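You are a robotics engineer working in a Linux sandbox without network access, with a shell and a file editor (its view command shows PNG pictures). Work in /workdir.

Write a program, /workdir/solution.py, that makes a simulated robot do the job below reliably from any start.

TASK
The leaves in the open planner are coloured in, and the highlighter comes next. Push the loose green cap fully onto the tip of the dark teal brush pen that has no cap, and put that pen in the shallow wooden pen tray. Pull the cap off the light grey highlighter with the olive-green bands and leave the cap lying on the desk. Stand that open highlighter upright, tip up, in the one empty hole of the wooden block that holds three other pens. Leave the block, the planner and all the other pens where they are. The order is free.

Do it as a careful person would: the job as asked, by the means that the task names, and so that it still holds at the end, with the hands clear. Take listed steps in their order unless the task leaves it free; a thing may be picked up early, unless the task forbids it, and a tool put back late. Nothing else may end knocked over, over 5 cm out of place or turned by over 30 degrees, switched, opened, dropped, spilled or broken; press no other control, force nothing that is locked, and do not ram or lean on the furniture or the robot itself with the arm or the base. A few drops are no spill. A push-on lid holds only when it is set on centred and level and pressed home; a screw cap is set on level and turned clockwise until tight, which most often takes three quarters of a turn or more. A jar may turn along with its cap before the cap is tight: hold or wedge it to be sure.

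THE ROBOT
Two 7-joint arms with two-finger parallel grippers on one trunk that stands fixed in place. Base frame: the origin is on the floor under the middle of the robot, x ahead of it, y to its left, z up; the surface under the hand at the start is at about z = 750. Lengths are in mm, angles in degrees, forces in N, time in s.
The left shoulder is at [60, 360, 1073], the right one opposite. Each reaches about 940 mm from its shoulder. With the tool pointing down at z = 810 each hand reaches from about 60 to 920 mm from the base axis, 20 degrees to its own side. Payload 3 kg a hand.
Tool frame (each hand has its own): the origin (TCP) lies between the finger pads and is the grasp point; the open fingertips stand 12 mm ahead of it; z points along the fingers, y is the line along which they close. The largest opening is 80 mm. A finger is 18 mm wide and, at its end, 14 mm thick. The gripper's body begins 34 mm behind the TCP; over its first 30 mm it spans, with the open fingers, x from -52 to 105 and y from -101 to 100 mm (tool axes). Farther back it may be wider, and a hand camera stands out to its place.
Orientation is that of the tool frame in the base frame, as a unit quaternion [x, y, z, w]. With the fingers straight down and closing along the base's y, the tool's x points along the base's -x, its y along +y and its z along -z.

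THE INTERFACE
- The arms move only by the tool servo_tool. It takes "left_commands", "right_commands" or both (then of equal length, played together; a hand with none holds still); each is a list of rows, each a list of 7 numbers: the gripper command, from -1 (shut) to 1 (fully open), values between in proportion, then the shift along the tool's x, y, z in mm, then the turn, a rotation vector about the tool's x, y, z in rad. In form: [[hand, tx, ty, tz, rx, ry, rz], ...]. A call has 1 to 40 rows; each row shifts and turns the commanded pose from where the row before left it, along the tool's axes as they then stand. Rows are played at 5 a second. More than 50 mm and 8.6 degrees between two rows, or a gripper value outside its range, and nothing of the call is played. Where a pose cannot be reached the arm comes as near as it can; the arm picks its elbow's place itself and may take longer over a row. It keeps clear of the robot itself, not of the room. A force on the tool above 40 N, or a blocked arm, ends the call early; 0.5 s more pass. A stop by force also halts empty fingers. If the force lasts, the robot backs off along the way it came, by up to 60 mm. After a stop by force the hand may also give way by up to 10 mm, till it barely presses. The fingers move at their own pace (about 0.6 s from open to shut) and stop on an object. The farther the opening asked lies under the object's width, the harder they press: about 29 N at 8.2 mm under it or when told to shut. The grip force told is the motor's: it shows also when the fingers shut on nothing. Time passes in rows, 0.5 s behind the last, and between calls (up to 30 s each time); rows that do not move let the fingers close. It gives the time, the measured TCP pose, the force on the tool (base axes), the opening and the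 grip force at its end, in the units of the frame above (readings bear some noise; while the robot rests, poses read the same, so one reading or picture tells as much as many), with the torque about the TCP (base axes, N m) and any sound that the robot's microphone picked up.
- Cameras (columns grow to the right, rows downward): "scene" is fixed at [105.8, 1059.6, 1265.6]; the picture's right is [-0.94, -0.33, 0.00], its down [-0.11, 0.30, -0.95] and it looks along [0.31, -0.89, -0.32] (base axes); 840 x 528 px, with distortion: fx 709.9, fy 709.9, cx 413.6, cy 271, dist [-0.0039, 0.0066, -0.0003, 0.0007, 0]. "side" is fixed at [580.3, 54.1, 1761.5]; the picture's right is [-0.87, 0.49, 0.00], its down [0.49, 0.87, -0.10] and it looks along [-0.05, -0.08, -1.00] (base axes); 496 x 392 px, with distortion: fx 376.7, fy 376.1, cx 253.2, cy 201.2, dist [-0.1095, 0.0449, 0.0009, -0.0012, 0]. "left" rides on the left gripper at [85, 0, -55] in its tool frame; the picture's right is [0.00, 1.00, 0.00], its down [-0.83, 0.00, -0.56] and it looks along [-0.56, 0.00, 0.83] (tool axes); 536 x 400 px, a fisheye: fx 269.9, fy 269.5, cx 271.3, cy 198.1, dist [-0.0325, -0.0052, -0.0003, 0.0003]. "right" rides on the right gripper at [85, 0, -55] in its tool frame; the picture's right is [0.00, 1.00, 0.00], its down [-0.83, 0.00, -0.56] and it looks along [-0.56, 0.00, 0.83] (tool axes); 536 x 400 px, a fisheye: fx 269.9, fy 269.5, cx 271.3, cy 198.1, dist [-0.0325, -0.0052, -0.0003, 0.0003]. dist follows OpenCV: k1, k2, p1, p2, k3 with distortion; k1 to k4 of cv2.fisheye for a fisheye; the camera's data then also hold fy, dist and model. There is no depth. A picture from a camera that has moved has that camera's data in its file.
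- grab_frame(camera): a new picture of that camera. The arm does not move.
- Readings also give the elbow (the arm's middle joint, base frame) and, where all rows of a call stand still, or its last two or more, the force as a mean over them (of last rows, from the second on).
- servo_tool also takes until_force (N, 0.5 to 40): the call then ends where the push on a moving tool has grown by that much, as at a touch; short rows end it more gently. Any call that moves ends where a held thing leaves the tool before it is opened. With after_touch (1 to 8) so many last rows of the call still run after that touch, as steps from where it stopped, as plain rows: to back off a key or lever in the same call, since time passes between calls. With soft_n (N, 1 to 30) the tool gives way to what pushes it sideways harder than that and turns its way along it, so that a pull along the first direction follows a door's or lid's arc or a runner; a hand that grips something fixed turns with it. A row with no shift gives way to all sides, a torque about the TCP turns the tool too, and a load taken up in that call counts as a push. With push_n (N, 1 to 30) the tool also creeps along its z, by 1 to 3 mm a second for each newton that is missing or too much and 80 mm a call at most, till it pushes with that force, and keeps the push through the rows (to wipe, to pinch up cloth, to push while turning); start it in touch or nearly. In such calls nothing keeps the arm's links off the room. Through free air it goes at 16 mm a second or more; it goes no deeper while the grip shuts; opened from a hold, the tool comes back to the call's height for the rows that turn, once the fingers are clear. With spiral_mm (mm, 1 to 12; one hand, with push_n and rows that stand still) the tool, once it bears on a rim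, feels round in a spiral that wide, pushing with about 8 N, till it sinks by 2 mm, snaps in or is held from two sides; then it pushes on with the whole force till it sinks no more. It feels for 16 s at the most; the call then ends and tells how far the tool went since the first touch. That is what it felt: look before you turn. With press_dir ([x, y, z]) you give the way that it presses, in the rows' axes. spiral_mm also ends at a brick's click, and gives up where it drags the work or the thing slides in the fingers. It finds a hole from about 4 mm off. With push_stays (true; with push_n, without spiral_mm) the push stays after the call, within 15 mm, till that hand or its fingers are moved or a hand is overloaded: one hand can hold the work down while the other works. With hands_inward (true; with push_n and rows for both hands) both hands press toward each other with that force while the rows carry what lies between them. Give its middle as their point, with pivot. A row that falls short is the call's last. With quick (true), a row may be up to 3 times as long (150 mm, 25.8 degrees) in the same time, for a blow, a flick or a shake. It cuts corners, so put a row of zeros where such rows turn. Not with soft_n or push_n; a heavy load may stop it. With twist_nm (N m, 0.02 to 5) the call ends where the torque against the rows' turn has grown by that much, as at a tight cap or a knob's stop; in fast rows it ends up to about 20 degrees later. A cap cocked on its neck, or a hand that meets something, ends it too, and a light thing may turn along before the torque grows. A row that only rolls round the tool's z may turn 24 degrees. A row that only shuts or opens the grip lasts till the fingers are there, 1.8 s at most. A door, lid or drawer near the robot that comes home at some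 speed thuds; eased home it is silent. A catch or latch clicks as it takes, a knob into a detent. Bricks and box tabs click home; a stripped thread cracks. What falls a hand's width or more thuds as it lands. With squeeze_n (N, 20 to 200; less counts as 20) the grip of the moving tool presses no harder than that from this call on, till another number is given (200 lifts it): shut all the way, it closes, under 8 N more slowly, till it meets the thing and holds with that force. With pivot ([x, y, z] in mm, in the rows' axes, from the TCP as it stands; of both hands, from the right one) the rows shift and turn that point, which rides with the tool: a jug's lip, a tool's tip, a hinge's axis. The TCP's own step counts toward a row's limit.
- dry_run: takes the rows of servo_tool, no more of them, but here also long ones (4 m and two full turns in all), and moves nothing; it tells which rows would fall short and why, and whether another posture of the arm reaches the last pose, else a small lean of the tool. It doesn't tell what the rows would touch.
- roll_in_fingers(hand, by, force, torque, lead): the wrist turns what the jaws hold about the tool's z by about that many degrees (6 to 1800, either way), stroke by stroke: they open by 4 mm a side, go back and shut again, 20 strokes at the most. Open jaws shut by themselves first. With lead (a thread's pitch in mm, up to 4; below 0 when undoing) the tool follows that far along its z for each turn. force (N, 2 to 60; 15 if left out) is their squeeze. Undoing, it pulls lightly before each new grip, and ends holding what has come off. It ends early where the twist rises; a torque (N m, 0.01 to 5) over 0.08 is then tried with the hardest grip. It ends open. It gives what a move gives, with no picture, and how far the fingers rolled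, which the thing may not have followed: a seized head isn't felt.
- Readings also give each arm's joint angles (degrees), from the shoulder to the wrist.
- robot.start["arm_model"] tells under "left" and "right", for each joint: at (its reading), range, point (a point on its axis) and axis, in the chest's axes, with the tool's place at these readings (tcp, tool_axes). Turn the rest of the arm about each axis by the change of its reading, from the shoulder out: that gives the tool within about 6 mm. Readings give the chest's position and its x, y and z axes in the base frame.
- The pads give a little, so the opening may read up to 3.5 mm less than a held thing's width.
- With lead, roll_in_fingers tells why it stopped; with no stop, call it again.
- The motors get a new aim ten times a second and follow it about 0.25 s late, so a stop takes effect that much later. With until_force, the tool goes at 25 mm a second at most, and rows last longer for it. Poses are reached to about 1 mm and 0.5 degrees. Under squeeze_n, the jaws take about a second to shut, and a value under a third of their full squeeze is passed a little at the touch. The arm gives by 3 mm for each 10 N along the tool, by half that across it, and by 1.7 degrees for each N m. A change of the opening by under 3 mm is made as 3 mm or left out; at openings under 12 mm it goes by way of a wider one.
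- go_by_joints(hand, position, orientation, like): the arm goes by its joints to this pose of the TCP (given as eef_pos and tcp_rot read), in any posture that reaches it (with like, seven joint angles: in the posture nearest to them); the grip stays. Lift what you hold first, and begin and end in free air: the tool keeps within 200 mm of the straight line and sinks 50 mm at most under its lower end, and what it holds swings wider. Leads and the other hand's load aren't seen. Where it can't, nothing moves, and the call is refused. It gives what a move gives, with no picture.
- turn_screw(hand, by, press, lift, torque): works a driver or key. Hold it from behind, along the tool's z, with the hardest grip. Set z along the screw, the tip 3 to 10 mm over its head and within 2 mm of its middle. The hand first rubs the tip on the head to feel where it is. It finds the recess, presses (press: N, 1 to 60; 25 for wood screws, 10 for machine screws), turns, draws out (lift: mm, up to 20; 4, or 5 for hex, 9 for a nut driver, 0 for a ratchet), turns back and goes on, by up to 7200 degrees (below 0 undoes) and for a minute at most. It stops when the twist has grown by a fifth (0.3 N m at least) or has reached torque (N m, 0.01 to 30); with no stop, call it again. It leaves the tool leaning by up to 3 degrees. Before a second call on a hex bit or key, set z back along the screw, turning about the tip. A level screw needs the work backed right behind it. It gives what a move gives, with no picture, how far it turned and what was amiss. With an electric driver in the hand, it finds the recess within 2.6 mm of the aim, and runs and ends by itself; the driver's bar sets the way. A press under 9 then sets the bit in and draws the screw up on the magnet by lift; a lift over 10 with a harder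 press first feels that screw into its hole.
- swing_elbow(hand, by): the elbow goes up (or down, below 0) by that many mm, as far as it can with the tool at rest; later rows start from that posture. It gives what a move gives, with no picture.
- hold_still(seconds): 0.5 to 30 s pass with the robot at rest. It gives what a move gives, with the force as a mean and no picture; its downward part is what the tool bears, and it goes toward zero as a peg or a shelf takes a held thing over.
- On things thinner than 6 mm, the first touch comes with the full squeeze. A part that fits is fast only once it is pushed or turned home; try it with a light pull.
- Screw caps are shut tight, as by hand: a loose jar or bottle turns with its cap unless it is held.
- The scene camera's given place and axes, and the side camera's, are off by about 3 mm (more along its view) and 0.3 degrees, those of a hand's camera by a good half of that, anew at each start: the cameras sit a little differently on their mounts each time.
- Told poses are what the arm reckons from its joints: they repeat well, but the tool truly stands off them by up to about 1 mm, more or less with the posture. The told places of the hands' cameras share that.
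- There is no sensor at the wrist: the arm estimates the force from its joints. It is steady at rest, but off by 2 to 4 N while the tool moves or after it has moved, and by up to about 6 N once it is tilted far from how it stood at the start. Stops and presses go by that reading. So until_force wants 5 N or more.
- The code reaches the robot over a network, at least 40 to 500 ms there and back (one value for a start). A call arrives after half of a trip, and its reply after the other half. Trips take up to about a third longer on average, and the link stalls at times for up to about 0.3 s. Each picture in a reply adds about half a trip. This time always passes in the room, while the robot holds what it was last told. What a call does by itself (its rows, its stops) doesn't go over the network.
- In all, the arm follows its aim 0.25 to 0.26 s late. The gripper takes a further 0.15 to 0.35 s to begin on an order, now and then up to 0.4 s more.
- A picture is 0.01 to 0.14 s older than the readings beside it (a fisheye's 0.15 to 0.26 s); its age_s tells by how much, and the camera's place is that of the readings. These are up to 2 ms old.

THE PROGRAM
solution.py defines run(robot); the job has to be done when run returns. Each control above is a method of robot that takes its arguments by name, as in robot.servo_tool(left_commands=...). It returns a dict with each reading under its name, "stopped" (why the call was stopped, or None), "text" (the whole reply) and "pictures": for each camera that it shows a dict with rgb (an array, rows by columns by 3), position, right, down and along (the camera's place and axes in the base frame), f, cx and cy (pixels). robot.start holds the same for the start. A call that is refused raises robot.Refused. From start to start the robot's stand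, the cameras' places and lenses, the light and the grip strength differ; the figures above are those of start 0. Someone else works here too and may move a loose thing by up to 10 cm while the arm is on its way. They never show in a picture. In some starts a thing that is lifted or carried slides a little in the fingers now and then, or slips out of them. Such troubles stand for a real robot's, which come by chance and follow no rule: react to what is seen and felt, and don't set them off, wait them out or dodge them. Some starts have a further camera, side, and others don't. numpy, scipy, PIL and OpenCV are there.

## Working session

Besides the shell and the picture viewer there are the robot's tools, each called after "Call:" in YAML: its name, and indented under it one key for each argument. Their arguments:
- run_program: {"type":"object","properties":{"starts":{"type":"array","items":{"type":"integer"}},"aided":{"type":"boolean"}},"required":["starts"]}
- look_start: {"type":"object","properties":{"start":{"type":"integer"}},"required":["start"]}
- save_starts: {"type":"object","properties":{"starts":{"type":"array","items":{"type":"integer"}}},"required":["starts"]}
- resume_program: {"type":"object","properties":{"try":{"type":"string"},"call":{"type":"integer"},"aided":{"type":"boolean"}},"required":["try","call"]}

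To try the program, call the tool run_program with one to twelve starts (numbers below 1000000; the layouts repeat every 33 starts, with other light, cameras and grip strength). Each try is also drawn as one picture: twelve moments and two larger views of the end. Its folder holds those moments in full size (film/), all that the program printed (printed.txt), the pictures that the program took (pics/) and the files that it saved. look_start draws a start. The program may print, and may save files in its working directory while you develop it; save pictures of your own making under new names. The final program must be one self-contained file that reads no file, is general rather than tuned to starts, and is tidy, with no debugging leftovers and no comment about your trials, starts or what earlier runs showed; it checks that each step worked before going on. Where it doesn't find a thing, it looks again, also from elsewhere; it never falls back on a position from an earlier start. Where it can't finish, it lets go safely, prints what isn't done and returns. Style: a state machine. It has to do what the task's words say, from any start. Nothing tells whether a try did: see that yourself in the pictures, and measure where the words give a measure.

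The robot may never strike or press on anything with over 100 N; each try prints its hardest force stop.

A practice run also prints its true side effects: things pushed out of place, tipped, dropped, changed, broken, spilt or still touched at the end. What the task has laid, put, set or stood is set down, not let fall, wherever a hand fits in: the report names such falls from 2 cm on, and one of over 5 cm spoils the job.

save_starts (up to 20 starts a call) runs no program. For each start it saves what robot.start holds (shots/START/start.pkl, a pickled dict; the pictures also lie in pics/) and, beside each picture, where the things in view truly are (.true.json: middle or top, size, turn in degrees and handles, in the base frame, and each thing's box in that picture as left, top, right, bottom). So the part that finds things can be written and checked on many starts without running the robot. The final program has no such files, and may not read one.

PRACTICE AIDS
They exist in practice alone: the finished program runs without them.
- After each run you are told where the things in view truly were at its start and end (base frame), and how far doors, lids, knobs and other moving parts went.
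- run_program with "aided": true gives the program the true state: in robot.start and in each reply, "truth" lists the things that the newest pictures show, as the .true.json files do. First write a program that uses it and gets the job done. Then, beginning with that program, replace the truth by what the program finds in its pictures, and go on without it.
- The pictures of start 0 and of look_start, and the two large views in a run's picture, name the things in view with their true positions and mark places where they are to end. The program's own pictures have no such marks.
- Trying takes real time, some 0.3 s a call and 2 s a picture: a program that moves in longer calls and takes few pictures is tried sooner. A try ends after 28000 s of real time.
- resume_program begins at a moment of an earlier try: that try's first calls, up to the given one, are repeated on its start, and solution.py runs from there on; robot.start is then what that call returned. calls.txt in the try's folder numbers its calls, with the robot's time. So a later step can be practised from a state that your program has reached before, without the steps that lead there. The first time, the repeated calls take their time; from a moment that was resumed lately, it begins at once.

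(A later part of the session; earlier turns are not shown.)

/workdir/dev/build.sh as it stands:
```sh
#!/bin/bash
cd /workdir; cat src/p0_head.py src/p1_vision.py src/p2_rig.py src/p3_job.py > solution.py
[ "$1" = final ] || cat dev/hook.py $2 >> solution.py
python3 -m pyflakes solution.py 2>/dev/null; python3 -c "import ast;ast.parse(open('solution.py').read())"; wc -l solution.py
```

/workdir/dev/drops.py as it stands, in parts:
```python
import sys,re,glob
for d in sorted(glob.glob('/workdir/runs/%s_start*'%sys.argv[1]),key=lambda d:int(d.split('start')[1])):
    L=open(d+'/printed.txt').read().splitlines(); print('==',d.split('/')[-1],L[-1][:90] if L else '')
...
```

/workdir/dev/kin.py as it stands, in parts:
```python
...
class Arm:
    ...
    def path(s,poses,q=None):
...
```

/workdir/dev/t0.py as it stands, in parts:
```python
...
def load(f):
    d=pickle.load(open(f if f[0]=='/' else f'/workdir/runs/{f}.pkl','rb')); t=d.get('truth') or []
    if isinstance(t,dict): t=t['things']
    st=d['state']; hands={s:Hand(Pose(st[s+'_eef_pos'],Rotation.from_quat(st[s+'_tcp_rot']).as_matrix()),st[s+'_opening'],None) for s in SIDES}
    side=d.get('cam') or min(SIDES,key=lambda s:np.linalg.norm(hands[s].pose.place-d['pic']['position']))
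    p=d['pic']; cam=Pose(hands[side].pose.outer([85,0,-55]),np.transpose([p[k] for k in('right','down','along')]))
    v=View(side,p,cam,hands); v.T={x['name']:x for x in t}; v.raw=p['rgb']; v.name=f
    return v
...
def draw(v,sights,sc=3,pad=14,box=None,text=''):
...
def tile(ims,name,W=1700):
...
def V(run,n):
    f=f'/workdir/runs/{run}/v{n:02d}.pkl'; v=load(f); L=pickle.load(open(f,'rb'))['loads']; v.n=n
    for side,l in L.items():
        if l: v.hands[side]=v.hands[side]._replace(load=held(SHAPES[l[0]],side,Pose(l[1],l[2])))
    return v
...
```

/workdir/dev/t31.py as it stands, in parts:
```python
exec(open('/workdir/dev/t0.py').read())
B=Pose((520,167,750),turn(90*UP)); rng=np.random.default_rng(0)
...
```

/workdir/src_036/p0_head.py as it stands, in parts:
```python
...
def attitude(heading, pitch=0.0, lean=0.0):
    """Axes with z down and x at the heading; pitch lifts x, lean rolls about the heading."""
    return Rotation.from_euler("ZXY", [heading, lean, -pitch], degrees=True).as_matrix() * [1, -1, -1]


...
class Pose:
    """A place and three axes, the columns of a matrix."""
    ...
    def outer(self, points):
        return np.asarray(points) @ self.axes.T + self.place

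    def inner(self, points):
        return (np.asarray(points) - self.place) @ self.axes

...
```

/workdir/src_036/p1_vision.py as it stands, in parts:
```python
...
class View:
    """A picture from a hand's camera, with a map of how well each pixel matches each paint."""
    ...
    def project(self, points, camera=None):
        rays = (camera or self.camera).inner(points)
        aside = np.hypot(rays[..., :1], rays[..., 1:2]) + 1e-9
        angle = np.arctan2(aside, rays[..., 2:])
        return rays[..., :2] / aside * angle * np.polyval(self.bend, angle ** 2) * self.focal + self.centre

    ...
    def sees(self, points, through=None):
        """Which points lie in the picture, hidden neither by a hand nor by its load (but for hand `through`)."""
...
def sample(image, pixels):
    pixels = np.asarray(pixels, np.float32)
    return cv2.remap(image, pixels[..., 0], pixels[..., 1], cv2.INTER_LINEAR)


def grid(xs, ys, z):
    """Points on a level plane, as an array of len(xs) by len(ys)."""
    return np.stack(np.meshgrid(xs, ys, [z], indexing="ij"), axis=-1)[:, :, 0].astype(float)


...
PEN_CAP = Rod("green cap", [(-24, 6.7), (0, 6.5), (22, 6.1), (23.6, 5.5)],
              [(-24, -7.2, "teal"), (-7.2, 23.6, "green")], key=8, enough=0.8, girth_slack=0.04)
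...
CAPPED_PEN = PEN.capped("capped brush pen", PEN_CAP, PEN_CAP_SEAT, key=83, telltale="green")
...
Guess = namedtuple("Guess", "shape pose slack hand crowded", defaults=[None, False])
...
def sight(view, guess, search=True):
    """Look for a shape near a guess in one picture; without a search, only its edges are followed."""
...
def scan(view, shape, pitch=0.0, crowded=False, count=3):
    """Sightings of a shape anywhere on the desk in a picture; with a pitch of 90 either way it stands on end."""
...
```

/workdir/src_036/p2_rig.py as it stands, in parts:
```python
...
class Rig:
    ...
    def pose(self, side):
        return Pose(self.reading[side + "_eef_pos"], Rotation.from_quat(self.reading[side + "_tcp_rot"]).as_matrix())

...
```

```bash
cd /workdir && cat runs/037_start69/pics/$(ls runs/037_start69/pics | grep right.json | sed -n 5p) | head -c 900; echo; cat dev/t0.py | head -50
```

```text
{"position": [797.1, 4.8, 886.9], "right": [0.9893, 0.1355, 0.0536], "down": [0.0896, -0.8559, 0.5094], "along": [0.1149, -0.4992, -0.8588], "f": 269.9, "cx": 271.3, "cy": 198.1, "fy": 269.5, "dist": [-0.0325, -0.0052, -0.0003, 0.0003], "model": "fisheye", "age_s": 0.175}
import sys,pickle,glob,time,json,os
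src=''.join(open(f'/workdir/src/{p}.py').read() for p in('p0_head','p1_vision','p2_rig','p3_job') if os.path.exists(f'/workdir/src/{p}.py'))
exec(compile(src,'src','exec'))
np.set_printoptions(precision=2,suppress=True,linewidth=170)
def load(f):
    d=pickle.load(open(f if f[0]=='/' else f'/workdir/runs/{f}.pkl','rb')); t=d.get('truth') or []
    if isinstance(t,dict): t=t['things']
    st=d['state']; hands={s:Hand(Pose(st[s+'_eef_pos'],Rotation.from_quat(st[s+'_tcp_rot']).as_matrix()),st[s+'_opening'],None) for s in SIDES}
    side=d.get('cam') or min(SIDES,key=lambda s:np.linalg.norm(hands[s].pose.place-d['pic']['position']))
    p=d['pic']; cam=Pose(hands[side].pose.outer([85,0,-55]),np.transpose([p[k] for k in('right','down','along')]))
    v=View(side,p,cam,hands); v.T={x['name']:x for x in t}; v.raw=p['rgb']; v.name=f
    return v
def shot(k,side):
    d=pickle.load(open(f'/workdir/shots/{k}/start.pkl','rb')); t=json.load(open(f'/workdir/shots/{k}/pics/000_{side}.true.json'))
    pickle.dump(dict(state=d,pic=d['pictures'][side],cam=side,truth=t),open('/tmp/x%d.pkl'%os.getpid(),'wb')); v=load('/tmp/x%d.pkl'%os.getpid()); v.name=f'{k}/{side}'; return v
def draw(v,sights,sc=3,pad=14,box=None,text=''):
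    P=np.vstack([s.edges.pixels for s in sights if len(s.edges.pixels)] or [np.array([[200,200.],[300,300]])])
    x0,y0=np.maximum(P.min(0)-pad,0).astype(int); x1,y1=(P.max(0)+pad).astype(int)
    if box: x0,y0,x1,y1=box
    im=cv2.resize(np.ascontiguousarray(v.raw[y0:y1,x0:x1,::-1]),None,fx=sc,fy=sc,interpolation=cv2.INTER_CUBIC)
    im=(255*(im/255.)**0.75).astype(np.uint8)
    for s in sights:
        Q=v.project((carrier(v,s.guess)*s.pose).outer(s.edges.points))
        for q,p in zip(Q,s.edges.pixels):
            cv2.circle(im,tuple(int(k) for k in (p-[x0,y0]+.5)*sc),1,(0,255,255),-1)
            cv2.circle(im,tuple(int(k) for k in (q-[x0,y0]+.5)*sc),1,(0,0,255),-1)
    cv2.putText(im,text,(2,12),0,0.4,(255,0,255),1)
    return im
def tile(ims,name,W=1700):
    rows=[[]];w=0
    for i in ims:
        if w+i.shape[1]>W and rows[-1]: rows.append([]);w=0
        rows[-1].append(i);w+=i.shape[1]+2
    R=[]
    for r in rows:
        H=max(i.shape[0] for i in r); x=np.hstack([np.pad(i,((0,H-i.shape[0]+2),(0,2),(0,0))) for i in r]); R.append(x)
    W=max(r.shape[1] for r in R); cv2.imwrite(f'/workdir/view/{name}.png',np.vstack([np.pad(r,((0,0),(0,W-r.shape[1]),(0,0))) for r in R]))
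LIE=(5,5,5,0,4,5); HELD=(5,0.8,3,0,5,0.5)
def cases(k):
    r=f'011_start{k}/'
    out=[]
    def lying(f,shape,name,az,sl=0):
        v=load(r+f)
        if name in v.T: out.append((v,Guess(shape,Pose(v.T[name]['centre'],attitude(az,sl)),LIE)))
    def held(f,*items):
        v=load(r+f)
        for shape,hand,x,z in items: out.append((v,Guess(shape,Pose((x,0,z)),HELD,hand)))
    for f in('pen_far','pen_near','ovR'): lying(f,PEN,'sage brush pen',106,8)
    for f in('cap_far','cap_near'): lying(f,PEN_CAP,'sage pen cap',61)
    for f in('hl_far','hl_near'): lying(f,CAPPED_MARKER,'olive highlighter',180)
```

```bash
cd /workdir && cat > dev/endcheck.py <<'EOF'
"""Rectified top views of the tray's pen and a crop of the block from a try's own pictures (any build)."""
import sys,glob,json,re
exec(open('/workdir/dev/t0.py').read())
from PIL import Image
def views(d):
    for f in sorted(glob.glob(d+'/pics/*_right.json'),key=lambda f:int(os.path.basename(f).split('_')[0])):
        p=json.load(open(f)); cam=Pose(p['position'],np.transpose([p[k] for k in('right','down','along')]))
        yield f,p,cam
def mk(f,p,cam):
    p['rgb']=np.array(Image.open(f[:-4]+'png').convert('RGB')); v=View('right',p,cam,{}); v.raw=p['rgb']; return v
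ims=[]
for d in sorted(glob.glob('/workdir/runs/%s_start*'%sys.argv[1]),key=lambda d:int(d.split('start')[1])):
    k=int(d.split('start')[1]); off=np.array([[0,0,0],[-50,-50,0],[-50,0,0]][k%33%3] if k%33<31 else [-50,0,0])
    if len(sys.argv)>2 and str(k) not in sys.argv[2:]: continue
    best=None; c=np.array([505,-220,761.])+off
    for f,p,cam in views(d):
        r=cam.inner(c)
        if r[2]/np.linalg.norm(r)>0.8 and 180<np.linalg.norm(r)<330 and cam.place[2]>930:
            v=mk(f,p,cam)
            for az in (16,196):
                s=sight(v,Guess(CAPPED_PEN,Pose(c,attitude(az)),(6,6,1,0,1,4)))
                if not best or s.score>best[0].score: best=s,f
    s,f=best; v=s.view
    pts=s.pose.outer(grid(np.arange(-100,112,0.3),np.arange(-16,16,0.3),0)).transpose(1,0,2)
    im=sample(v.raw,v.project(pts))[...,::-1]; im=np.ascontiguousarray((255*(im/255.)**0.7).astype(np.uint8))
    for st in (CAPPED_PEN.rear,CAPPED_PEN.front): x=int((st+100)/0.3); cv2.line(im,(x,0),(x,20),(0,0,255),1); cv2.line(im,(x,86),(x,106),(0,0,255),1)
    cv2.putText(im,'%d  %.2f %s'%(k,s.score,os.path.basename(f)[:3]),(60,14),0,0.5,(255,0,255),1); ims.append(im)
    print(k,'%.2f'%s.score,s.pose.place,os.path.basename(f))
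tile(ims,'a',1450)
EOF
python3 dev/endcheck.py 037
```

```text
64 0.91 [ 455.5  -219.06  760.09] 085_right.json
65 0.88 [ 454.14 -221.19  760.04] 085_right.json
66 0.88 [ 504.7  -221.06  759.29] 086_right.json
67 0.88 [ 455.34 -268.81  759.77] 085_right.json
68 0.89 [ 455.86 -221.63  761.48] 085_right.json
69 0.87 [ 504.02 -221.77  759.44] 164_right.json
70 0.90 [ 455.59 -272.11  760.25] 085_right.json
71 0.91 [ 456.57 -223.64  760.42] 085_right.json
72 0.84 [ 506.22 -218.07  762.  ] 257_right.json
73 0.91 [ 453.85 -270.87  759.83] 085_right.json
74 0.89 [ 451.96 -221.68  760.62] 085_right.json
75 0.91 [ 504.12 -224.83  763.12] 086_right.json
```

View /workdir/view/a.png

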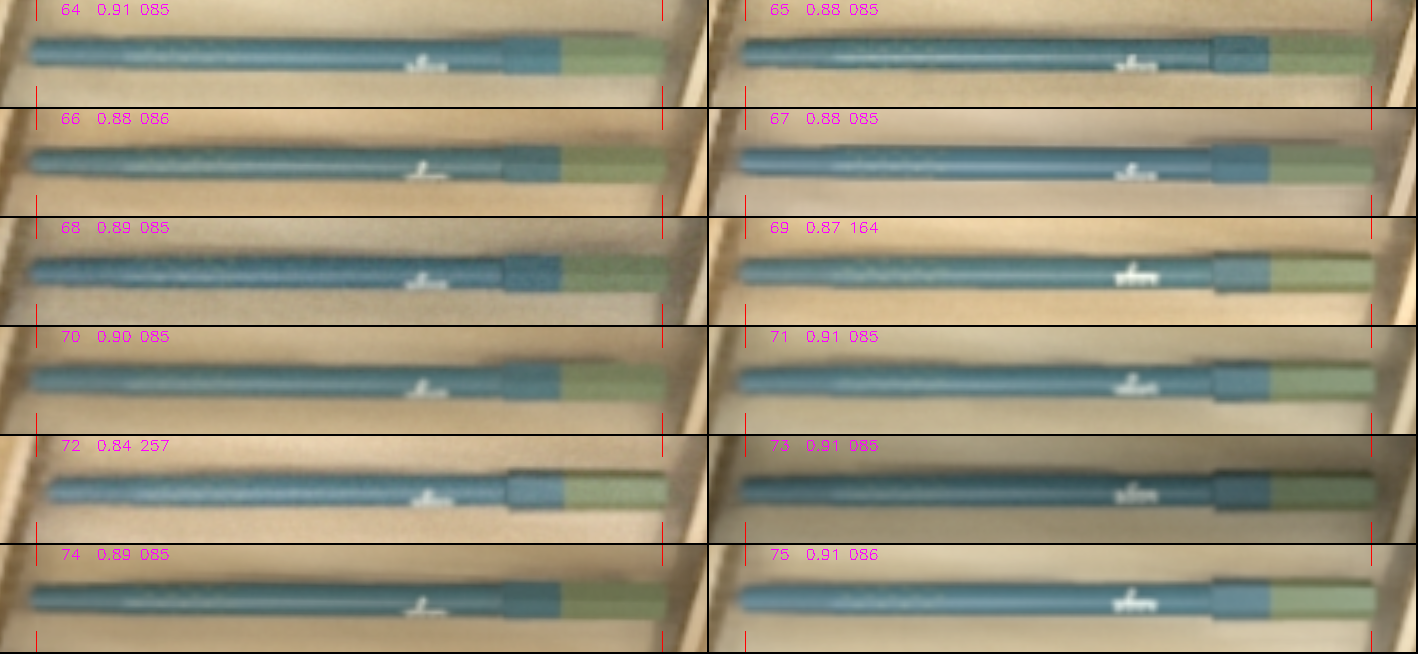

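```bash
cd /workdir && sed -n '190,283p' runs/037_start69/calls.txt | awk '{printf "%s:%s:%s ", $1,$2,substr($4,1,4)}'; echo; ls runs/037_start69/pics | grep png | tail -42 | tr '\n' ' '
```

```text
190:433.9:serv 191:434.0:grab 192:435.5:serv 193:441.7:serv 194:443.9:serv 195:445.7:serv 196:451.7:serv 197:460.5:serv 198:460.6:grab 199:464.1:dry_ 200:467.1:serv 201:467.2:grab 202:469.3:serv 203:469.4:grab 204:470.8:serv 205:476.2:serv 206:478.2:serv 207:480.0:serv 208:487.0:serv 209:487.1:grab 210:487.4:dry_ 211:489.9:serv 212:491.9:serv 213:495.8:serv 214:497.0:serv 215:498.8:serv 216:500.4:serv 217:502.8:serv 218:502.9:grab 219:507.6:serv 220:515.2:serv 221:519.6:serv 222:519.7:grab 223:521.9:serv 224:522.0:grab 225:524.9:serv 226:526.7:serv 227:526.8:grab 228:527.0:grab 229:532.7:serv 230:535.7:serv 231:538.5:serv 232:542.9:serv 233:543.0:grab 234:545.1:serv 235:545.2:grab 236:550.1:serv 237:552.4:serv 238:559.4:serv 239:559.5:grab 240:559.8:grab 241:560.3:dry_ 242:561.9:serv 243:566.1:serv 244:568.1:serv 245:570.8:serv 246:572.0:serv 247:573.6:serv 248:575.2:serv 249:578.0:serv 250:578.1:grab 251:581.8:serv 252:581.9:grab 253:584.5:dry_ 254:587.1:serv 255:587.2:grab 256:589.3:serv 257:589.4:grab 258:591.0:serv 259:596.3:serv 260:598.1:serv 261:600.0:serv 262:600.0:grab 263:608.9:serv 264:610.5:serv 265:615.9:serv 266:616.0:grab 267:618.1:serv 268:618.2:grab 269:621.1:serv 270:622.9:serv 271:623.0:grab 272:623.3:grab 273:625.7:serv 274:625.8:grab 275:626.0:grab 276:628.8:serv 277:631.2:serv 278:638.7:serv 279:640.5:serv 280:642.3:serv 281:642.4:grab 282:647.1:serv 283:650.9:serv 
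184_left.png 185_right.png 191_left.png 196_right.png 197_right.png 206_right.png 209_left.png 210_right.png 212_left.png 213_right.png 215_left.png 216_right.png 219_left.png 220_right.png 222_right.png 226_right.png 228_right.png 236_right.png 239_right.png 241_right.png 248_right.png 257_right.png 262_right.png 264_left.png 267_left.png 268_right.png 274_right.png 276_left.png 280_left.png 281_left.png 292_left.png 294_left.png 297_left.png 299_left.png 304_left.png 309_right.png 311_left.png 314_left.png 315_right.png 317_left.png 318_right.png 325_right.png 
```

```bash
cd /workdir && cat > dev/pics.py <<'EOF'
import sys,cv2,numpy as np
exec(open('/workdir/dev/t0.py').read())
ims=[]
for n in sys.argv[2:]:
    f=glob.glob('/workdir/runs/%s/pics/%s_*.png'%(sys.argv[1],n))[0]; im=cv2.imread(f); im=(255*(im/255.)**0.75).astype(np.uint8)
    cv2.putText(im,os.path.basename(f),(4,16),0,0.6,(255,0,255),2); ims.append(im)
tile(ims,'a',1650)
EOF
python3 dev/pics.py 037_start69 262 264 267 268 274 276 280 281 309
```

```text
(no output)
```

View /workdir/view/a.png

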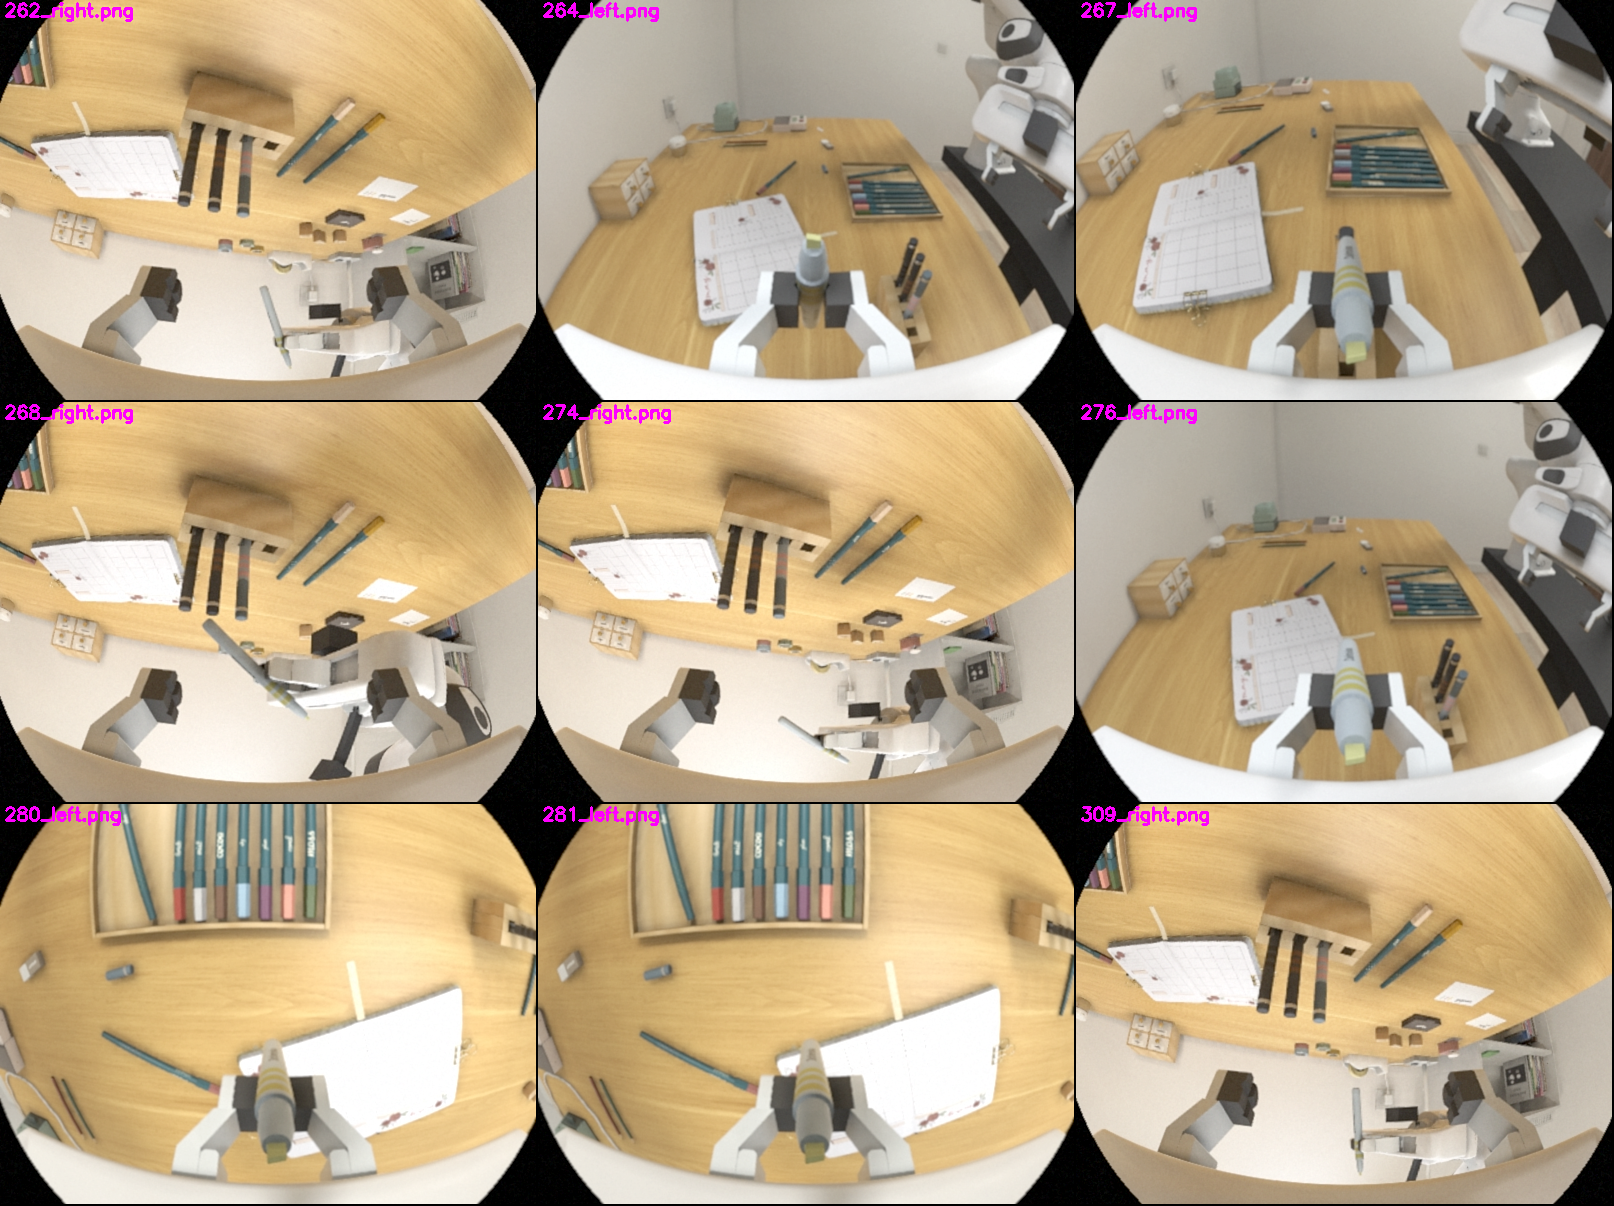

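```bash
cd /workdir && cp solution.py final_037.py && dev/build.sh dev && cat dev/log.sh
```

```text
1615 solution.py
#!/bin/bash
cut -c1-${2:-170} /workdir/runs/$1/printed.txt | grep -v '^ *$'
```

Call:
run_program:
  starts: [69,72]
  aided: true

```text
start 69: the program ran to its end; ended at 283 s after 128 calls; force stops 0; side effects: none; picture: runs/038_start69/film.png
truly, at the start (base frame, mm): sage brush pen middle [818.0, -104.0, 767.0], turned 13.0 degrees; pen tray top [500.0, -150.0, 755.0], turned -90.0 degrees; olive highlighter middle [468.0, 100.0, 756.0], turned -90.0 degrees; marker stand's hole top [570.0, 256.0, 754.0], turned 90.0 degrees; blush highlighter cap middle [571.0, 230.0, 872.0], turned 180.0 degrees; sepia fineliner cap middle [571.0, 204.0, 872.0], turned 180.0 degrees; black fineliner cap middle [571.0, 178.0, 872.0], turned 180.0 degrees; blush highlighter middle [570.0, 230.0, 816.0], turned 180.0 degrees; sepia fineliner middle [570.0, 204.0, 816.0], turned 180.0 degrees; black fineliner middle [570.0, 178.0, 816.0], turned 180.0 degrees; marker stand middle [570.0, 217.0, 779.0], turned 90.0 degrees; sand pen cap middle [535.0, 330.0, 756.0], turned 90.0 degrees; brick pen cap middle [570.0, -167.0, 761.0], turned -90.0 degrees; mist pen cap middle [572.0, -147.0, 761.0], turned -90.0 degrees; ochre pen cap middle [535.0, 380.0, 756.0], turned 90.0 degrees; cocoa pen cap middle [571.0, -126.0, 761.0], turned -90.0 degrees
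truly, at the end (base frame, mm): sage brush pen middle [505.0, -219.0, 761.0], turned 106.0 degrees; pen tray top [500.0, -150.0, 755.0], turned -90.0 degrees; olive highlighter middle [569.0, 256.0, 816.0], turned 0.0 degrees; marker stand's hole top [570.0, 256.0, 754.0], turned 90.0 degrees; olive highlighter cap middle [647.0, -247.0, 755.0], turned -169.0 degrees; black fineliner cap middle [571.0, 178.0, 872.0], turned 180.0 degrees; sepia fineliner cap middle [571.0, 204.0, 872.0], turned 180.0 degrees; blush highlighter cap middle [571.0, 230.0, 872.0], turned 180.0 degrees; rose brush pen middle [767.0, -217.0, 755.0], turned 154.0 degrees; brick pen cap middle [570.0, -167.0, 761.0], turned -90.0 degrees; eraser middle [630.0, -420.0, 756.0], turned -70.0 degrees; mist pen cap middle [572.0, -147.0, 761.0], turned -90.0 degrees; black fineliner middle [570.0, 178.0, 816.0], turned 180.0 degrees; cocoa pen cap middle [571.0, -126.0, 761.0], turned -90.0 degrees; sepia fineliner middle [570.0, 204.0, 816.0], turned 180.0 degrees; sky pen cap middle [570.0, -106.0, 761.0], turned -90.0 degrees
truly, parts that move: binder clip lever turns from 0 (shut) to 67 (open) degrees: 32.9 at the start, 32.2 to 32.9 on the way, 32.2 at the end; planner cover turns from 0 (shut) to 180 (open) degrees: 177.9 at the start, 177.9 to 177.9 on the way, 177.9 at the end; binder clip lever turns from 0 (shut) to 67 (open) degrees: 32.9 at the start, 32.2 to 33.9 on the way, 32.2 at the end; binder clip lever turns from 0 (shut) to 68 (open) degrees: 31.4 at the start, 31.4 to 31.4 on the way, 31.4 at the end; binder clip lever turns from 0 (shut) to 68 (open) degrees: 31.4 at the start, 31.4 to 31.4 on the way, 31.4 at the end; label printer's power key slides from 0 (shut) to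 2 (open) mm: -0 at the start, -0 to -0 on the way, -0 at the end
                                                                                                                                                                                                                                                                                                                                                                                                                                                                                                                                                                                                                                                                                                                                                                                                                                                                                                                                                                                                                                                                                                                                                                                                                                                                                                                                                                                                                                                                                                                                                                                                                                                                                                                                                                                                                                                                                                                                                                                                                                                                                                                                                                                                                                                                                                                                                                                                                              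                                                                                
END 283.2 c128 {} ['lay_cap', 'mate', 'press', 'stand', 'stow', 'uncap', 'withdraw']

start 72: the program ran to its end; ended at 913 s after 320 calls; force stops 0; side effects: none; picture: runs/038_start72/film.png
truly, at the start (base frame, mm): sage brush pen middle [818.0, -104.0, 767.0], turned 13.0 degrees; pen tray top [500.0, -150.0, 755.0], turned -90.0 degrees; olive highlighter middle [468.0, 100.0, 756.0], turned -90.0 degrees; marker stand's hole top [570.0, 256.0, 754.0], turned 90.0 degrees; blush highlighter cap middle [571.0, 230.0, 872.0], turned -180.0 degrees; sepia fineliner cap middle [571.0, 204.0, 872.0], turned -180.0 degrees; black fineliner cap middle [571.0, 178.0, 872.0], turned -180.0 degrees; blush highlighter middle [570.0, 230.0, 816.0], turned -180.0 degrees; sepia fineliner middle [570.0, 204.0, 816.0], turned -180.0 degrees; black fineliner middle [570.0, 178.0, 816.0], turned -180.0 degrees; brick brush pen middle [495.0, -167.0, 760.0], turned -90.0 degrees; mist brush pen middle [497.0, -147.0, 760.0], turned -90.0 degrees; marker stand middle [570.0, 217.0, 779.0], turned 90.0 degrees; sand pen cap middle [535.0, 330.0, 756.0], turned 90.0 degrees; sand brush pen middle [611.0, 330.0, 755.0], turned 90.0 degrees; cocoa brush pen middle [496.0, -126.0, 760.0], turned -90.0 degrees
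truly, at the end (base frame, mm): sage brush pen middle [654.0, -269.0, 755.0], turned -170.0 degrees; pen tray top [500.0, -150.0, 755.0], turned -90.0 degrees; olive highlighter middle [569.0, 257.0, 816.0], turned 1.0 degrees; marker stand's hole top [570.0, 256.0, 754.0], turned 90.0 degrees; olive highlighter cap middle [697.0, -235.0, 755.0], turned -170.0 degrees; black fineliner cap middle [571.0, 178.0, 872.0], turned 180.0 degrees; sepia fineliner cap middle [571.0, 204.0, 872.0], turned 180.0 degrees; sage pen cap middle [637.0, -142.0, 774.0], turned -71.0 degrees; blush highlighter cap middle [571.0, 230.0, 872.0], turned 180.0 degrees; rose brush pen middle [767.0, -217.0, 755.0], turned 154.0 degrees; brick pen cap middle [570.0, -167.0, 761.0], turned -90.0 degrees; eraser middle [630.0, -420.0, 756.0], turned -70.0 degrees; mist pen cap middle [572.0, -147.0, 761.0], turned -90.0 degrees; cocoa pen cap middle [571.0, -126.0, 761.0], turned -90.0 degrees; black fineliner middle [570.0, 178.0, 816.0], turned 180.0 degrees; sepia fineliner middle [570.0, 204.0, 816.0], turned 180.0 degrees
truly, parts that move: binder clip lever turns from 0 (shut) to 67 (open) degrees: 32.9 at the start, 32.2 to 33.6 on the way, 33.6 at the end; planner cover turns from 0 (shut) to 180 (open) degrees: 177.9 at the start, 177.9 to 177.9 on the way, 177.9 at the end; binder clip lever turns from 0 (shut) to 67 (open) degrees: 32.9 at the start, 32.9 to 34.1 on the way, 33.8 at the end; binder clip lever turns from 0 (shut) to 68 (open) degrees: 31.4 at the start, 31.4 to 31.4 on the way, 31.4 at the end; binder clip lever turns from 0 (shut) to 68 (open) degrees: 31.4 at the start, 31.4 to 31.4 on the way, 31.4 at the end; label printer's power key slides from 0 (shut) to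 2 (open) mm: -0 at the start, -0 to -0 on the way, -0 at the end; print key slides from 0 (shut) to 2 (open) mm: -0 at the start, -0 to -0 on the way, -0 at the end; cassette flap turns from 0 (shut) to 110 (open) degrees: -0 at the start, -0 to -0 on the way, -0 at the end
                                                                                                                                                                                                                                                                                                                                                                                                                                                                                                                                                                                                                                                                                                                                                                                                                                                                                                                                                                                                                                                                                                                                                                                                                                                                                                                                                                                                                                                                                                                                                                                                                                                                                                                                                                                                                                                                                                                                                                                                                                                                                                                                                                                                            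                                                                                                                                                                                                                                                                                                     
END 912.5 c320 {'mate': 20, 'uncap': 1} ['lay_cap', 'stand', 'uncap', 'withdraw']
```

```bash
cd /workdir && dev/log.sh 038_start72 150 | sed -n '1,175p'
```

```text
  0.0 c0 SURVEY brush pen
    scan v02r brush pen         0.72/1.0 [ 816.4 -102.   761.5] az87 el-2 o1.0 err[-1.6  2.  -5.5]
    scan v02r brush pen         0.71/1.0 [ 474.6 -146.2  752.6] az180 el-3 o0.9 err[-343.4  -42.2  -14.4]
    scan v04r brush pen         0.89/1.0 [ 818.  -101.   762.1] az93 el-0 o0.9 err[-0.   3.  -4.9]
    scan v04r brush pen         0.75/1.0 [ 820.  -112.7  760. ] az-88 el2 o0.9 err[ 2.  -8.7 -7. ]
    scan v03l green cap         0.97/1.0 [723.9  44.2 761.1] az61 el1 o1.0 err[ 3.9 -4.8 -5.9]
    scan v04r green cap         0.85/1.0 [719.9  49.8 761.1] az61 el-2 o1.0 err[-0.1  0.8 -5.9]
    scan v01l highlighter       0.92/1.0 [469.5  97.4 753.6] az-180 el-0 o0.9 err[ 1.5 -2.6 -2.4]
    scan v01l highlighter       0.64/1.0 [435.3  98.4 757.5] az1 el-1 o0.7 err[-32.7  -1.6   1.5]
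    scan v02r highlighter       0.79/1.0 [466.2  95.5 760.7] az178 el-3 o0.8 err[-1.8 -4.5  4.7]
    scan v01l pen tray          0.77/1.0 [ 503.8 -152.3  747.6] az0 el-0 o0.6
    scan v02r pen tray          0.84/1.0 [ 498.  -149.8  745.6] az-180 el0 o0.7
    scan v02r pen tray          0.65/1.0 [ 498.  -166.9  745.7] az0 el-0 o0.5
    scan v01l wooden block      0.87/1.0 [571.2 215.8 749.4] az90 el-0 o1.0
    scan v01l wooden block      0.75/1.0 [571.5 215.8 749.6] az-89 el-0 o0.8
    scan v02r wooden block      0.73/1.0 [557.  136.8 749.8] az76 el-0 o0.8
    scan v03l wooden block      0.97/0.8 [571.9 214.3 750. ] az90 el-0 o0.9
  7.4 c6 FETCH brush pen right
    scan v05r brush pen         0.93/1.0 [ 819.  -101.8  754.6] az98 el3 o0.9 err[  1.    2.2 -12.4]
    scan v05r brush pen         0.73/1.0 [ 819.3 -106.8  760.3] az-82 el2 o0.9 err[ 1.3 -2.8 -6.7]
    see  v05r brush pen         0.93/1.0 [ 819.  -101.8  754.7] az98 el3 o0.9 err[  1.    2.2 -12.3]
       DRY right hand would fall short: row 3, 4 (row 3: the arm is stretched; short by 11.0 mm and 0.0 degrees; no clear
    GRASP [32.0, 0.0, 0.0, -3.0, 0.0, 10.1, 0.8, 0.0]
    see  v06r brush pen         0.86/1.0 [ 819.2 -106.6  758.4] az98 el7 o0.9 err[ 1.2 -2.6 -8.6]
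    see  v07r brush pen         0.80/1.0 [ 819.  -104.3  761.9] az99 el8 o0.9 err[ 1.  -0.3 -5.1]
     49.0 c17 touch right True at [814.6 -74.6 778.7] off [-0.2 -2.  14.5]
     51.2 c18 jaws right 0 9.3 27.8
    see  v08r brush pen*        0.95/0.5 [-31.3   0.3  12.3] az0 el-1 o0.9 err[ 0.3 -0.3 -4.4]
    fuse brush pen [-31.2   0.1  10.6] az0 el-2  err[-0.  -0.4 -2.8]
 53.6 c20 FETCH green cap left
    scan v09l green cap         0.97/1.0 [717.2  46.4 764.6] az61 el-0 o1.0 err[-2.8 -2.6 -2.4]
    see  v09l green cap         0.97/1.0 [717.2  46.3 764.6] az61 el1 o1.0 err[-2.8 -2.7 -2.4]
    GRASP [5.0, 0.0, 0.0, 0.0, 0.0, 12.8, 0.0, 0.0]
    see  v10l green cap         0.98/1.0 [717.1  46.7 766.2] az61 el2 o1.0 err[-2.9 -2.3 -0.8]
    see  v11l green cap         0.98/1.0 [717.   47.3 767.1] az61 el3 o1.0 err[-3.  -1.7  0.1]
     82.0 c30 touch left True at [720.1  50.5 774.2] off [ 0.6 -1.4 11.3]
     84.7 c31 jaws left 0 12.3 18.6
    see  v12l green cap*        0.92/0.2 [-3.8 -1.5  6.4] az0 el-0 o0.9 err[-3.  -1.4 -0.1]
    fuse green cap [-4.4 -0.3  6.7] az-0 el-0  err[-2.2 -2.5 -0.4]
 86.9 c33 MATE
    spot 0.0 [ 640. -250.  750.] az180 el0
    see  v13r brush pen*        0.98/0.5 [-32.    0.4  11.9] az-0 el0 o1.0 err[ 2.   2.8 -2. ]
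    fuse brush pen [-31.5   0.1  11. ] az-0 el-0  err[ 1.4  2.2 -1.5]
    105.6 c38 touch right True at [ 634.7 -259.3  870.1] off [0.2 0.2 9.5]
       heard: thud
       109.0 c40 STOP stopped in row 4 (left hand): the held thing left the tool; the commanded pose is now the measured one [[-1.0, 6.0, -1.2]]
Trouble while trying to set the green cap on the brush pen: the left hand has lost its load
110.7 c40 RECOVER
    113.0 c41 jaws left 13 12.9 0.0
119.9 c43 FETCH green cap left
    see  v14l green cap         0.21/1.0 [ 625.1 -142.   758.3] az2 el2 o0.6 err[-11.9   0.  -15.7]
Trouble while trying to set the green cap on the brush pen: the green cap is not where it was
139.0 c47 RECOVER
148.3 c48 SURVEY green cap
Trouble while trying to set the green cap on the brush pen: the green cap is nowhere to be seen
167.4 c60 RECOVER
185.6 c62 SURVEY green cap
    scaC v24r green cap         0.74/1.0 [550.3 -67.3 769.1] az45 el-1 o0.9
    scaC v25l green cap         0.76/1.0 [574.7 -34.5 771.8] az-1 el-1 o0.9 err[-62.3 107.5  -2.2]
    scaC v25l green cap         0.70/1.0 [571.5 -39.4 771.8] az36 el1 o0.8 err[-65.5 102.6  -2.2]
Trouble while trying to set the green cap on the brush pen: the green cap is nowhere to be seen
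204.5 c74 RECOVER
204.5 c74 SURVEY green cap
Trouble while trying to set the green cap on the brush pen: the green cap is nowhere to be seen
226.1 c80 RECOVER
238.2 c81 SURVEY green cap
    scaC v36r green cap         0.84/1.0 [560.3 -46.  764.5] az0 el-2 o0.9
    (look-alike) [560.3 -46.  764.5]
    scaC v37l green cap         0.76/1.0 [577.1 -34.1 770.7] az22 el11 o0.9
    (look-alike) [577.1 -34.1 770.7]
    scaC v38r green cap         0.75/1.0 [569.9 -54.5 772.2] az15 el-2 o0.9
    scaC v38r green cap         0.73/1.0 [559.6 -63.8 771.4] az49 el-1 o0.9
    (look-alike) [569.9 -54.5 772.2]
    (look-alike) [559.6 -63.8 771.4]
    scaC v42r green cap         0.82/1.0 [573.8 -46.1 765.4] az0 el2 o0.9 err[-63.2  95.9  -8.6]
    (look-alike) [573.8 -46.1 765.4]
Trouble while trying to set the green cap on the brush pen: the green cap is nowhere to be seen
256.5 c93 RECOVER
276.2 c94 SURVEY green cap
    scaC v45l green cap         0.78/1.0 [574.  -35.2 771.1] az-0 el-1 o0.9 err[-63.  106.8  -2.9]
    (look-alike) [574.  -35.2 771.1]
    scaC v46r green cap         0.71/1.0 [569.  -51.1 770.2] az2 el-5 o0.9 err[-68.   90.9  -3.8]
Trouble while trying to set the green cap on the brush pen: the green cap is nowhere to be seen
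295.6 c106 RECOVER
295.6 c106 SURVEY green cap
    scaC v53l green cap         0.71/1.0 [577.7 -39.6 768. ] az-1 el-3 o0.9 err[-59.3 102.4  -6. ]
Trouble while trying to set the green cap on the brush pen: the green cap is nowhere to be seen
318.3 c112 RECOVER
330.5 c113 SURVEY green cap
    scaC v56r green cap         0.79/1.0 [560.2 -46.3 763.9] az1 el-2 o0.9
    (look-alike) [560.2 -46.3 763.9]
    scaC v57l green cap         0.79/1.0 [572.7 -36.2 770.6] az38 el10 o0.9
    (look-alike) [572.7 -36.2 770.6]
    scaC v58r green cap         0.74/1.0 [557.1 -61.4 767.5] az44 el-1 o0.9
    (look-alike) [557.1 -61.4 767.5]
    scaC v62r green cap         0.83/1.0 [573.4 -46.3 766.1] az-0 el2 o0.9 err[-63.6  95.7  -7.9]
    (look-alike) [573.4 -46.3 766.1]
Trouble while trying to set the green cap on the brush pen: the green cap is nowhere to be seen
348.9 c125 RECOVER
371.0 c127 SURVEY green cap
    scaC v64r green cap         0.74/1.0 [549.2 -66.3 767.8] az43 el1 o0.9
    (look-alike) [549.2 -66.3 767.8]
    scaC v65l green cap         0.75/1.0 [574.6 -34.3 772. ] az-1 el-1 o0.9 err[-62.4 107.7  -2. ]
    (look-alike) [574.6 -34.3 772. ]
Trouble while trying to set the green cap on the brush pen: the green cap is nowhere to be seen
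390.5 c139 RECOVER
390.5 c139 SURVEY green cap
    scaC v73l green cap         0.73/1.0 [577.9 -38.7 768.4] az1 el1 o0.9 err[-59.1 103.3  -5.6]
    (look-alike) [577.9 -38.7 768.4]
    scaC v74r green cap         0.73/1.0 [575.1 -46.6 767.9] az-0 el1 o0.7 err[-61.9  95.4  -6.1]
    (look-alike) [575.1 -46.6 767.9]
Trouble while trying to set the green cap on the brush pen: the green cap is nowhere to be seen
412.5 c145 RECOVER
427.6 c147 SURVEY green cap
    scaC v76r green cap         0.83/1.0 [559.9 -46.7 765.6] az-0 el-1 o0.8
    (look-alike) [559.9 -46.7 765.6]
    scaC v77l green cap         0.79/1.0 [576.1 -34.9 770.6] az30 el10 o0.9
    scaC v77l green cap         0.70/1.0 [575.9 -33.  772.5] az-1 el-1 o0.9
    (look-alike) [576.1 -34.9 770.6]
    scaC v78r green cap         0.74/1.0 [557.7 -61.4 768.2] az44 el-1 o0.9
    (look-alike) [557.7 -61.4 768.2]
    scaC v82r green cap         0.80/1.0 [573.9 -45.8 764.1] az-0 el2 o0.9 err[-63.1  96.2  -9.9]
    (look-alike) [573.9 -45.8 764.1]
Trouble while trying to set the green cap on the brush pen: the green cap is nowhere to be seen
446.1 c159 RECOVER
465.2 c160 SURVEY green cap
    scaC v84r green cap         0.70/1.0 [549.5 -64.5 771.5] az42 el0 o0.9
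    scaC v85l green cap         0.78/1.0 [574.7 -35.5 771.1] az-0 el-1 o0.9 err[-62.3 106.5  -2.9]
    (look-alike) [574.7 -35.5 771.1]
    scaC v89l green cap         0.70/1.0 [647.6 378.6 758. ] az-1 el-1 o0.8
Trouble while trying to set the green cap on the brush pen: the green cap is nowhere to be seen
484.7 c172 RECOVER
484.7 c172 SURVEY green cap
    scaC v93l green cap         0.74/1.0 [577.8 -38.6 769.1] az1 el1 o0.9 err[-59.2 103.4  -4.9]
    (look-alike) [577.8 -38.6 769.1]
    scaC v94r green cap         0.70/1.0 [574.8 -44.8 768.1] az0 el1 o0.9 err[-62.2  97.2  -5.9]
Trouble while trying to set the green cap on the brush pen: the green cap is nowhere to be seen
507.1 c178 RECOVER
522.3 c180 SURVEY green cap
    scaC v95l green cap         0.71/1.0 [ 539.4 -237.7  774.3] az93 el2 o1.0
    scaC v96r green cap         0.82/1.0 [562.  -46.8 767. ] az1 el0 o0.8
    (look-alike) [562.  -46.8 767. ]
    scaC v97l green cap         0.80/1.0 [571.3 -32.  774. ] az-14 el-11 o0.9
    scaC v97l green cap         0.71/1.0 [578.1 -36.5 770.3] az11 el7 o0.9
    (look-alike) [571.3 -32.  774. ]
    scaC v98r green cap         0.77/1.0 [558.3 -61.6 768. ] az44 el-2 o0.9
    (look-alike) [558.3 -61.6 768. ]
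    scaC v102r green cap         0.80/1.0 [573.4 -46.1 764.6] az-0 el2 o0.9 err[-63.6  95.9  -9.4]
    (look-alike) [573.4 -46.1 764.6]
Trouble while trying to set the green cap on the brush pen: the green cap is nowhere to be seen
540.5 c192 RECOVER
563.3 c194 SURVEY green cap
    scaC v105l green cap         0.75/1.0 [574.4 -34.8 771.5] az-1 el-0 o0.9 err[-62.6 107.2  -2.5]
    (look-alike) [574.4 -34.8 771.5]
Trouble while trying to set the green cap on the brush pen: the green cap is nowhere to be seen
582.4 c206 RECOVER
582.4 c206 SURVEY green cap
    scaC v113l green cap         0.73/1.0 [577.8 -39.  768. ] az1 el1 o0.9 err[-59.2 103.   -6. ]
    (look-alike) [577.8 -39.  768. ]
    scaC v114r green cap         0.76/1.0 [574.2 -45.6 764.6] az-0 el3 o0.7 err[-62.8  96.4  -9.4]
    (look-alike) [574.2 -45.6 764.6]
Trouble while trying to set the green cap on the brush pen: the green cap is nowhere to be seen
604.2 c212 RECOVER
616.2 c213 SURVEY green cap
    scaC v115l green cap         0.72/1.0 [ 502.2 -224.4  773. ] az97 el3 o1.0
    scaC v116r green cap         0.74/1.0 [565.2 -47.1 767.6] az1 el1 o0.8
    scaC v117l green cap         0.77/1.0 [577.9 -35.8 769.9] az29 el12 o0.9
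    (look-alike) [577.9 -35.8 769.9]
    scaC v118r green cap         0.76/1.0 [556.3 -63.9 767.7] az52 el-5 o0.9
    (look-alike) [556.3 -63.9 767.7]
    scaC v119l green cap         0.71/1.0 [646.7 377.2 757. ] az-0 el2 o0.8
    scaC v122r green cap         0.78/1.0 [573.9 -45.4 763.6] az0 el1 o0.8 err[-63.1  96.6 -10.4]
    (look-alike) [573.9 -45.4 763.6]
634.6 c225 FETCH green cap left
    see  v123l green cap         -0.05/1.0 [ 507.  -249.4  771.1] az96 el4 o0.1
```

```bash
cd /workdir && sed -n 50,200p dev/t0.py; cat > /tmp/a.py <<'EOF'
exec(open('/workdir/dev/t0.py').read())
ims=[]; c=np.array([637,-142,774.])
for n in range(14,44):
    v=V('038_start72',n)
    if not v.sees(c[None])[0] or np.linalg.norm(c-v.camera.place)>450: continue
    out=[]
    for pitch in (90,-90):
        s=sight(v,Guess(PEN_CAP,Pose(c,attitude(0,pitch)),PEN_CAP.slack)); out.append(s)
    sc=[scan(v,PEN_CAP,p)[:1] for p in (90,-90)]
    print(n,v.side,v.camera.place,['%.2f/%.1f'%(s.score,s.share) for s in out],[('%.2f'%s[0].score,s[0].pose.place.round()) for s in sc if s])
    x,y=v.project(c).astype(int)
    ims.append(draw(v,[],sc=4,box=(max(x-35,0),max(y-35,0),x+35,y+35),text=str(n)))
tile(ims,'a',1500)
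EOF
python3 /tmp/a.py
```

```text
    for f in('hl_far','hl_near'): lying(f,CAPPED_MARKER,'olive highlighter',180)
    lying('lay1',MARKER_CAP,'olive highlighter cap',180)
    lying('tray3',CAPPED_PEN,'sage brush pen',180)
    P=(PEN,'right',-35,6);C=(PEN_CAP,'left',-5,8);M=(CAPPED_MARKER,'left',-18,6);O=(MARKER,'left',-18,6)
    held('pen_held',P);held('cap_held',C);held('hl_held',M)
    for f in('j0L','j0R','j1R','j2R','j2L'): held(f,P,C)
    held('j5R',(CAPPED_PEN,'right',-35,6));held('tray2',(CAPPED_PEN,'right',-35,6))
    held('u0L',M);held('u0R',M);held('b0L',O);held('b2L',O);held('b2R',O);held('lay0',(MARKER_CAP,'right',0,4))
    return out
SHAPES={s.name:s for s in(PEN,PEN_CAP,MARKER,MARKER_CAP,CAPPED_PEN,CAPPED_MARKER)}
def V(run,n):
    f=f'/workdir/runs/{run}/v{n:02d}.pkl'; v=load(f); L=pickle.load(open(f,'rb'))['loads']; v.n=n
    for side,l in L.items():
        if l: v.hands[side]=v.hands[side]._replace(load=held(SHAPES[l[0]],side,Pose(l[1],l[2])))
    return v
def groups_of(s):
    g,_=visible_probes(s.view,s.guess,s.pose); P=carrier(s.view,s.guess)*s.pose
    return ' '.join(f"{p.paint[:3]}{'+' if p.weight>0 else '-'}{s.view.paint_at(p.paint,P.outer(p.points)[None]).mean():.2f}" for p in g)
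def tone_of(v):
    logs=np.log(v.rgb+4); tone=np.dstack([-np.diff(logs,axis=2),logs.mean(axis=2)]); glare=v.rgb[...,0]>247
    desk=(np.abs(tone[...,:2]-DESK_TINT)<(0.17,0.25)).all(axis=2)&(tone[...,2]>4)&~glare
    return (tone-(np.median(tone[desk],axis=0)-np.r_[DESK_TINT,0])).astype(np.float32)
def tones(s,st=None):
    g=s.guess; v=s.view; P=carrier(v,g)*s.pose
    st=np.array([(a+b)/2 for a,b,_ in g.shape.paints]) if st is None else st
    t=sample(tone_of(v),v.project(P.outer(g.shape._surface(P.inner(v.camera.place),st,(0,))))[None])[0]
    return ' '.join(f'({x[0]:.2f},{x[1]:.2f},{x[2]:.1f})' for x in t)
def raw(v): return np.ascontiguousarray(v.raw[:,:,::-1])
14 left [ 685.5  -140.7  1010.99] ['0.60/1.0', '0.38/1.0'] [('0.57', array([ 628., -142.,  782.])), ('0.43', array([ 751., -222.,  784.]))]
18 right [ 532.41 -330.09 1054.4 ] ['0.32/1.0', '0.35/1.0'] [('0.49', array([ 513., -152.,  787.])), ('0.53', array([ 552., -100.,  791.]))]
20 right [ 660.36 -300.17 1012.26] ['0.32/1.0', '0.34/1.0'] [('0.52', array([ 716., -629.,  786.])), ('0.51', array([ 715., -637.,  793.]))]
21 left [ 591.7   126.29 1035.31] ['0.37/1.0', '0.44/1.0'] [('0.58', array([561., -82., 789.])), ('0.31', array([574., -39., 787.]))]
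26 right [ 513.05 -239.34 1080.15] ['0.32/1.0', '0.32/1.0'] [('0.45', array([467., -68., 786.])), ('0.49', array([ 551., -171.,  787.]))]
30 right [ 615.91 -420.29 1016.37] ['0.33/1.0', '0.36/1.0'] [('0.43', array([ 996., -671.,  793.])), ('0.53', array([ 717., -645.,  782.]))]
33 left [ 648.21  150.26 1040.79] ['0.36/1.0', '0.43/1.0'] [('0.46', array([559., -67., 782.])), ('0.31', array([570., -36., 789.]))]
34 right [ 648.55 -149.81 1041.73] ['0.27/1.0', '0.38/1.0'] [('0.27', array([ 636., -143.,  778.])), ('0.50', array([ 563., -167.,  780.]))]
38 right [ 532.94 -329.71 1055.04] ['0.32/1.0', '0.35/1.0'] [('0.50', array([ 553., -126.,  784.])), ('0.50', array([553., -89., 783.]))]
40 right [ 660.07 -300.39 1012.76] ['0.32/1.0', '0.33/1.0'] [('0.50', array([ 716., -628.,  790.])), ('0.47', array([ 715., -642.,  790.]))]
41 left [ 590.84  125.32 1034.64] ['0.39/1.0', '0.44/1.0'] [('0.55', array([560., -86., 784.])), ('0.37', array([593., -41., 787.]))]
```

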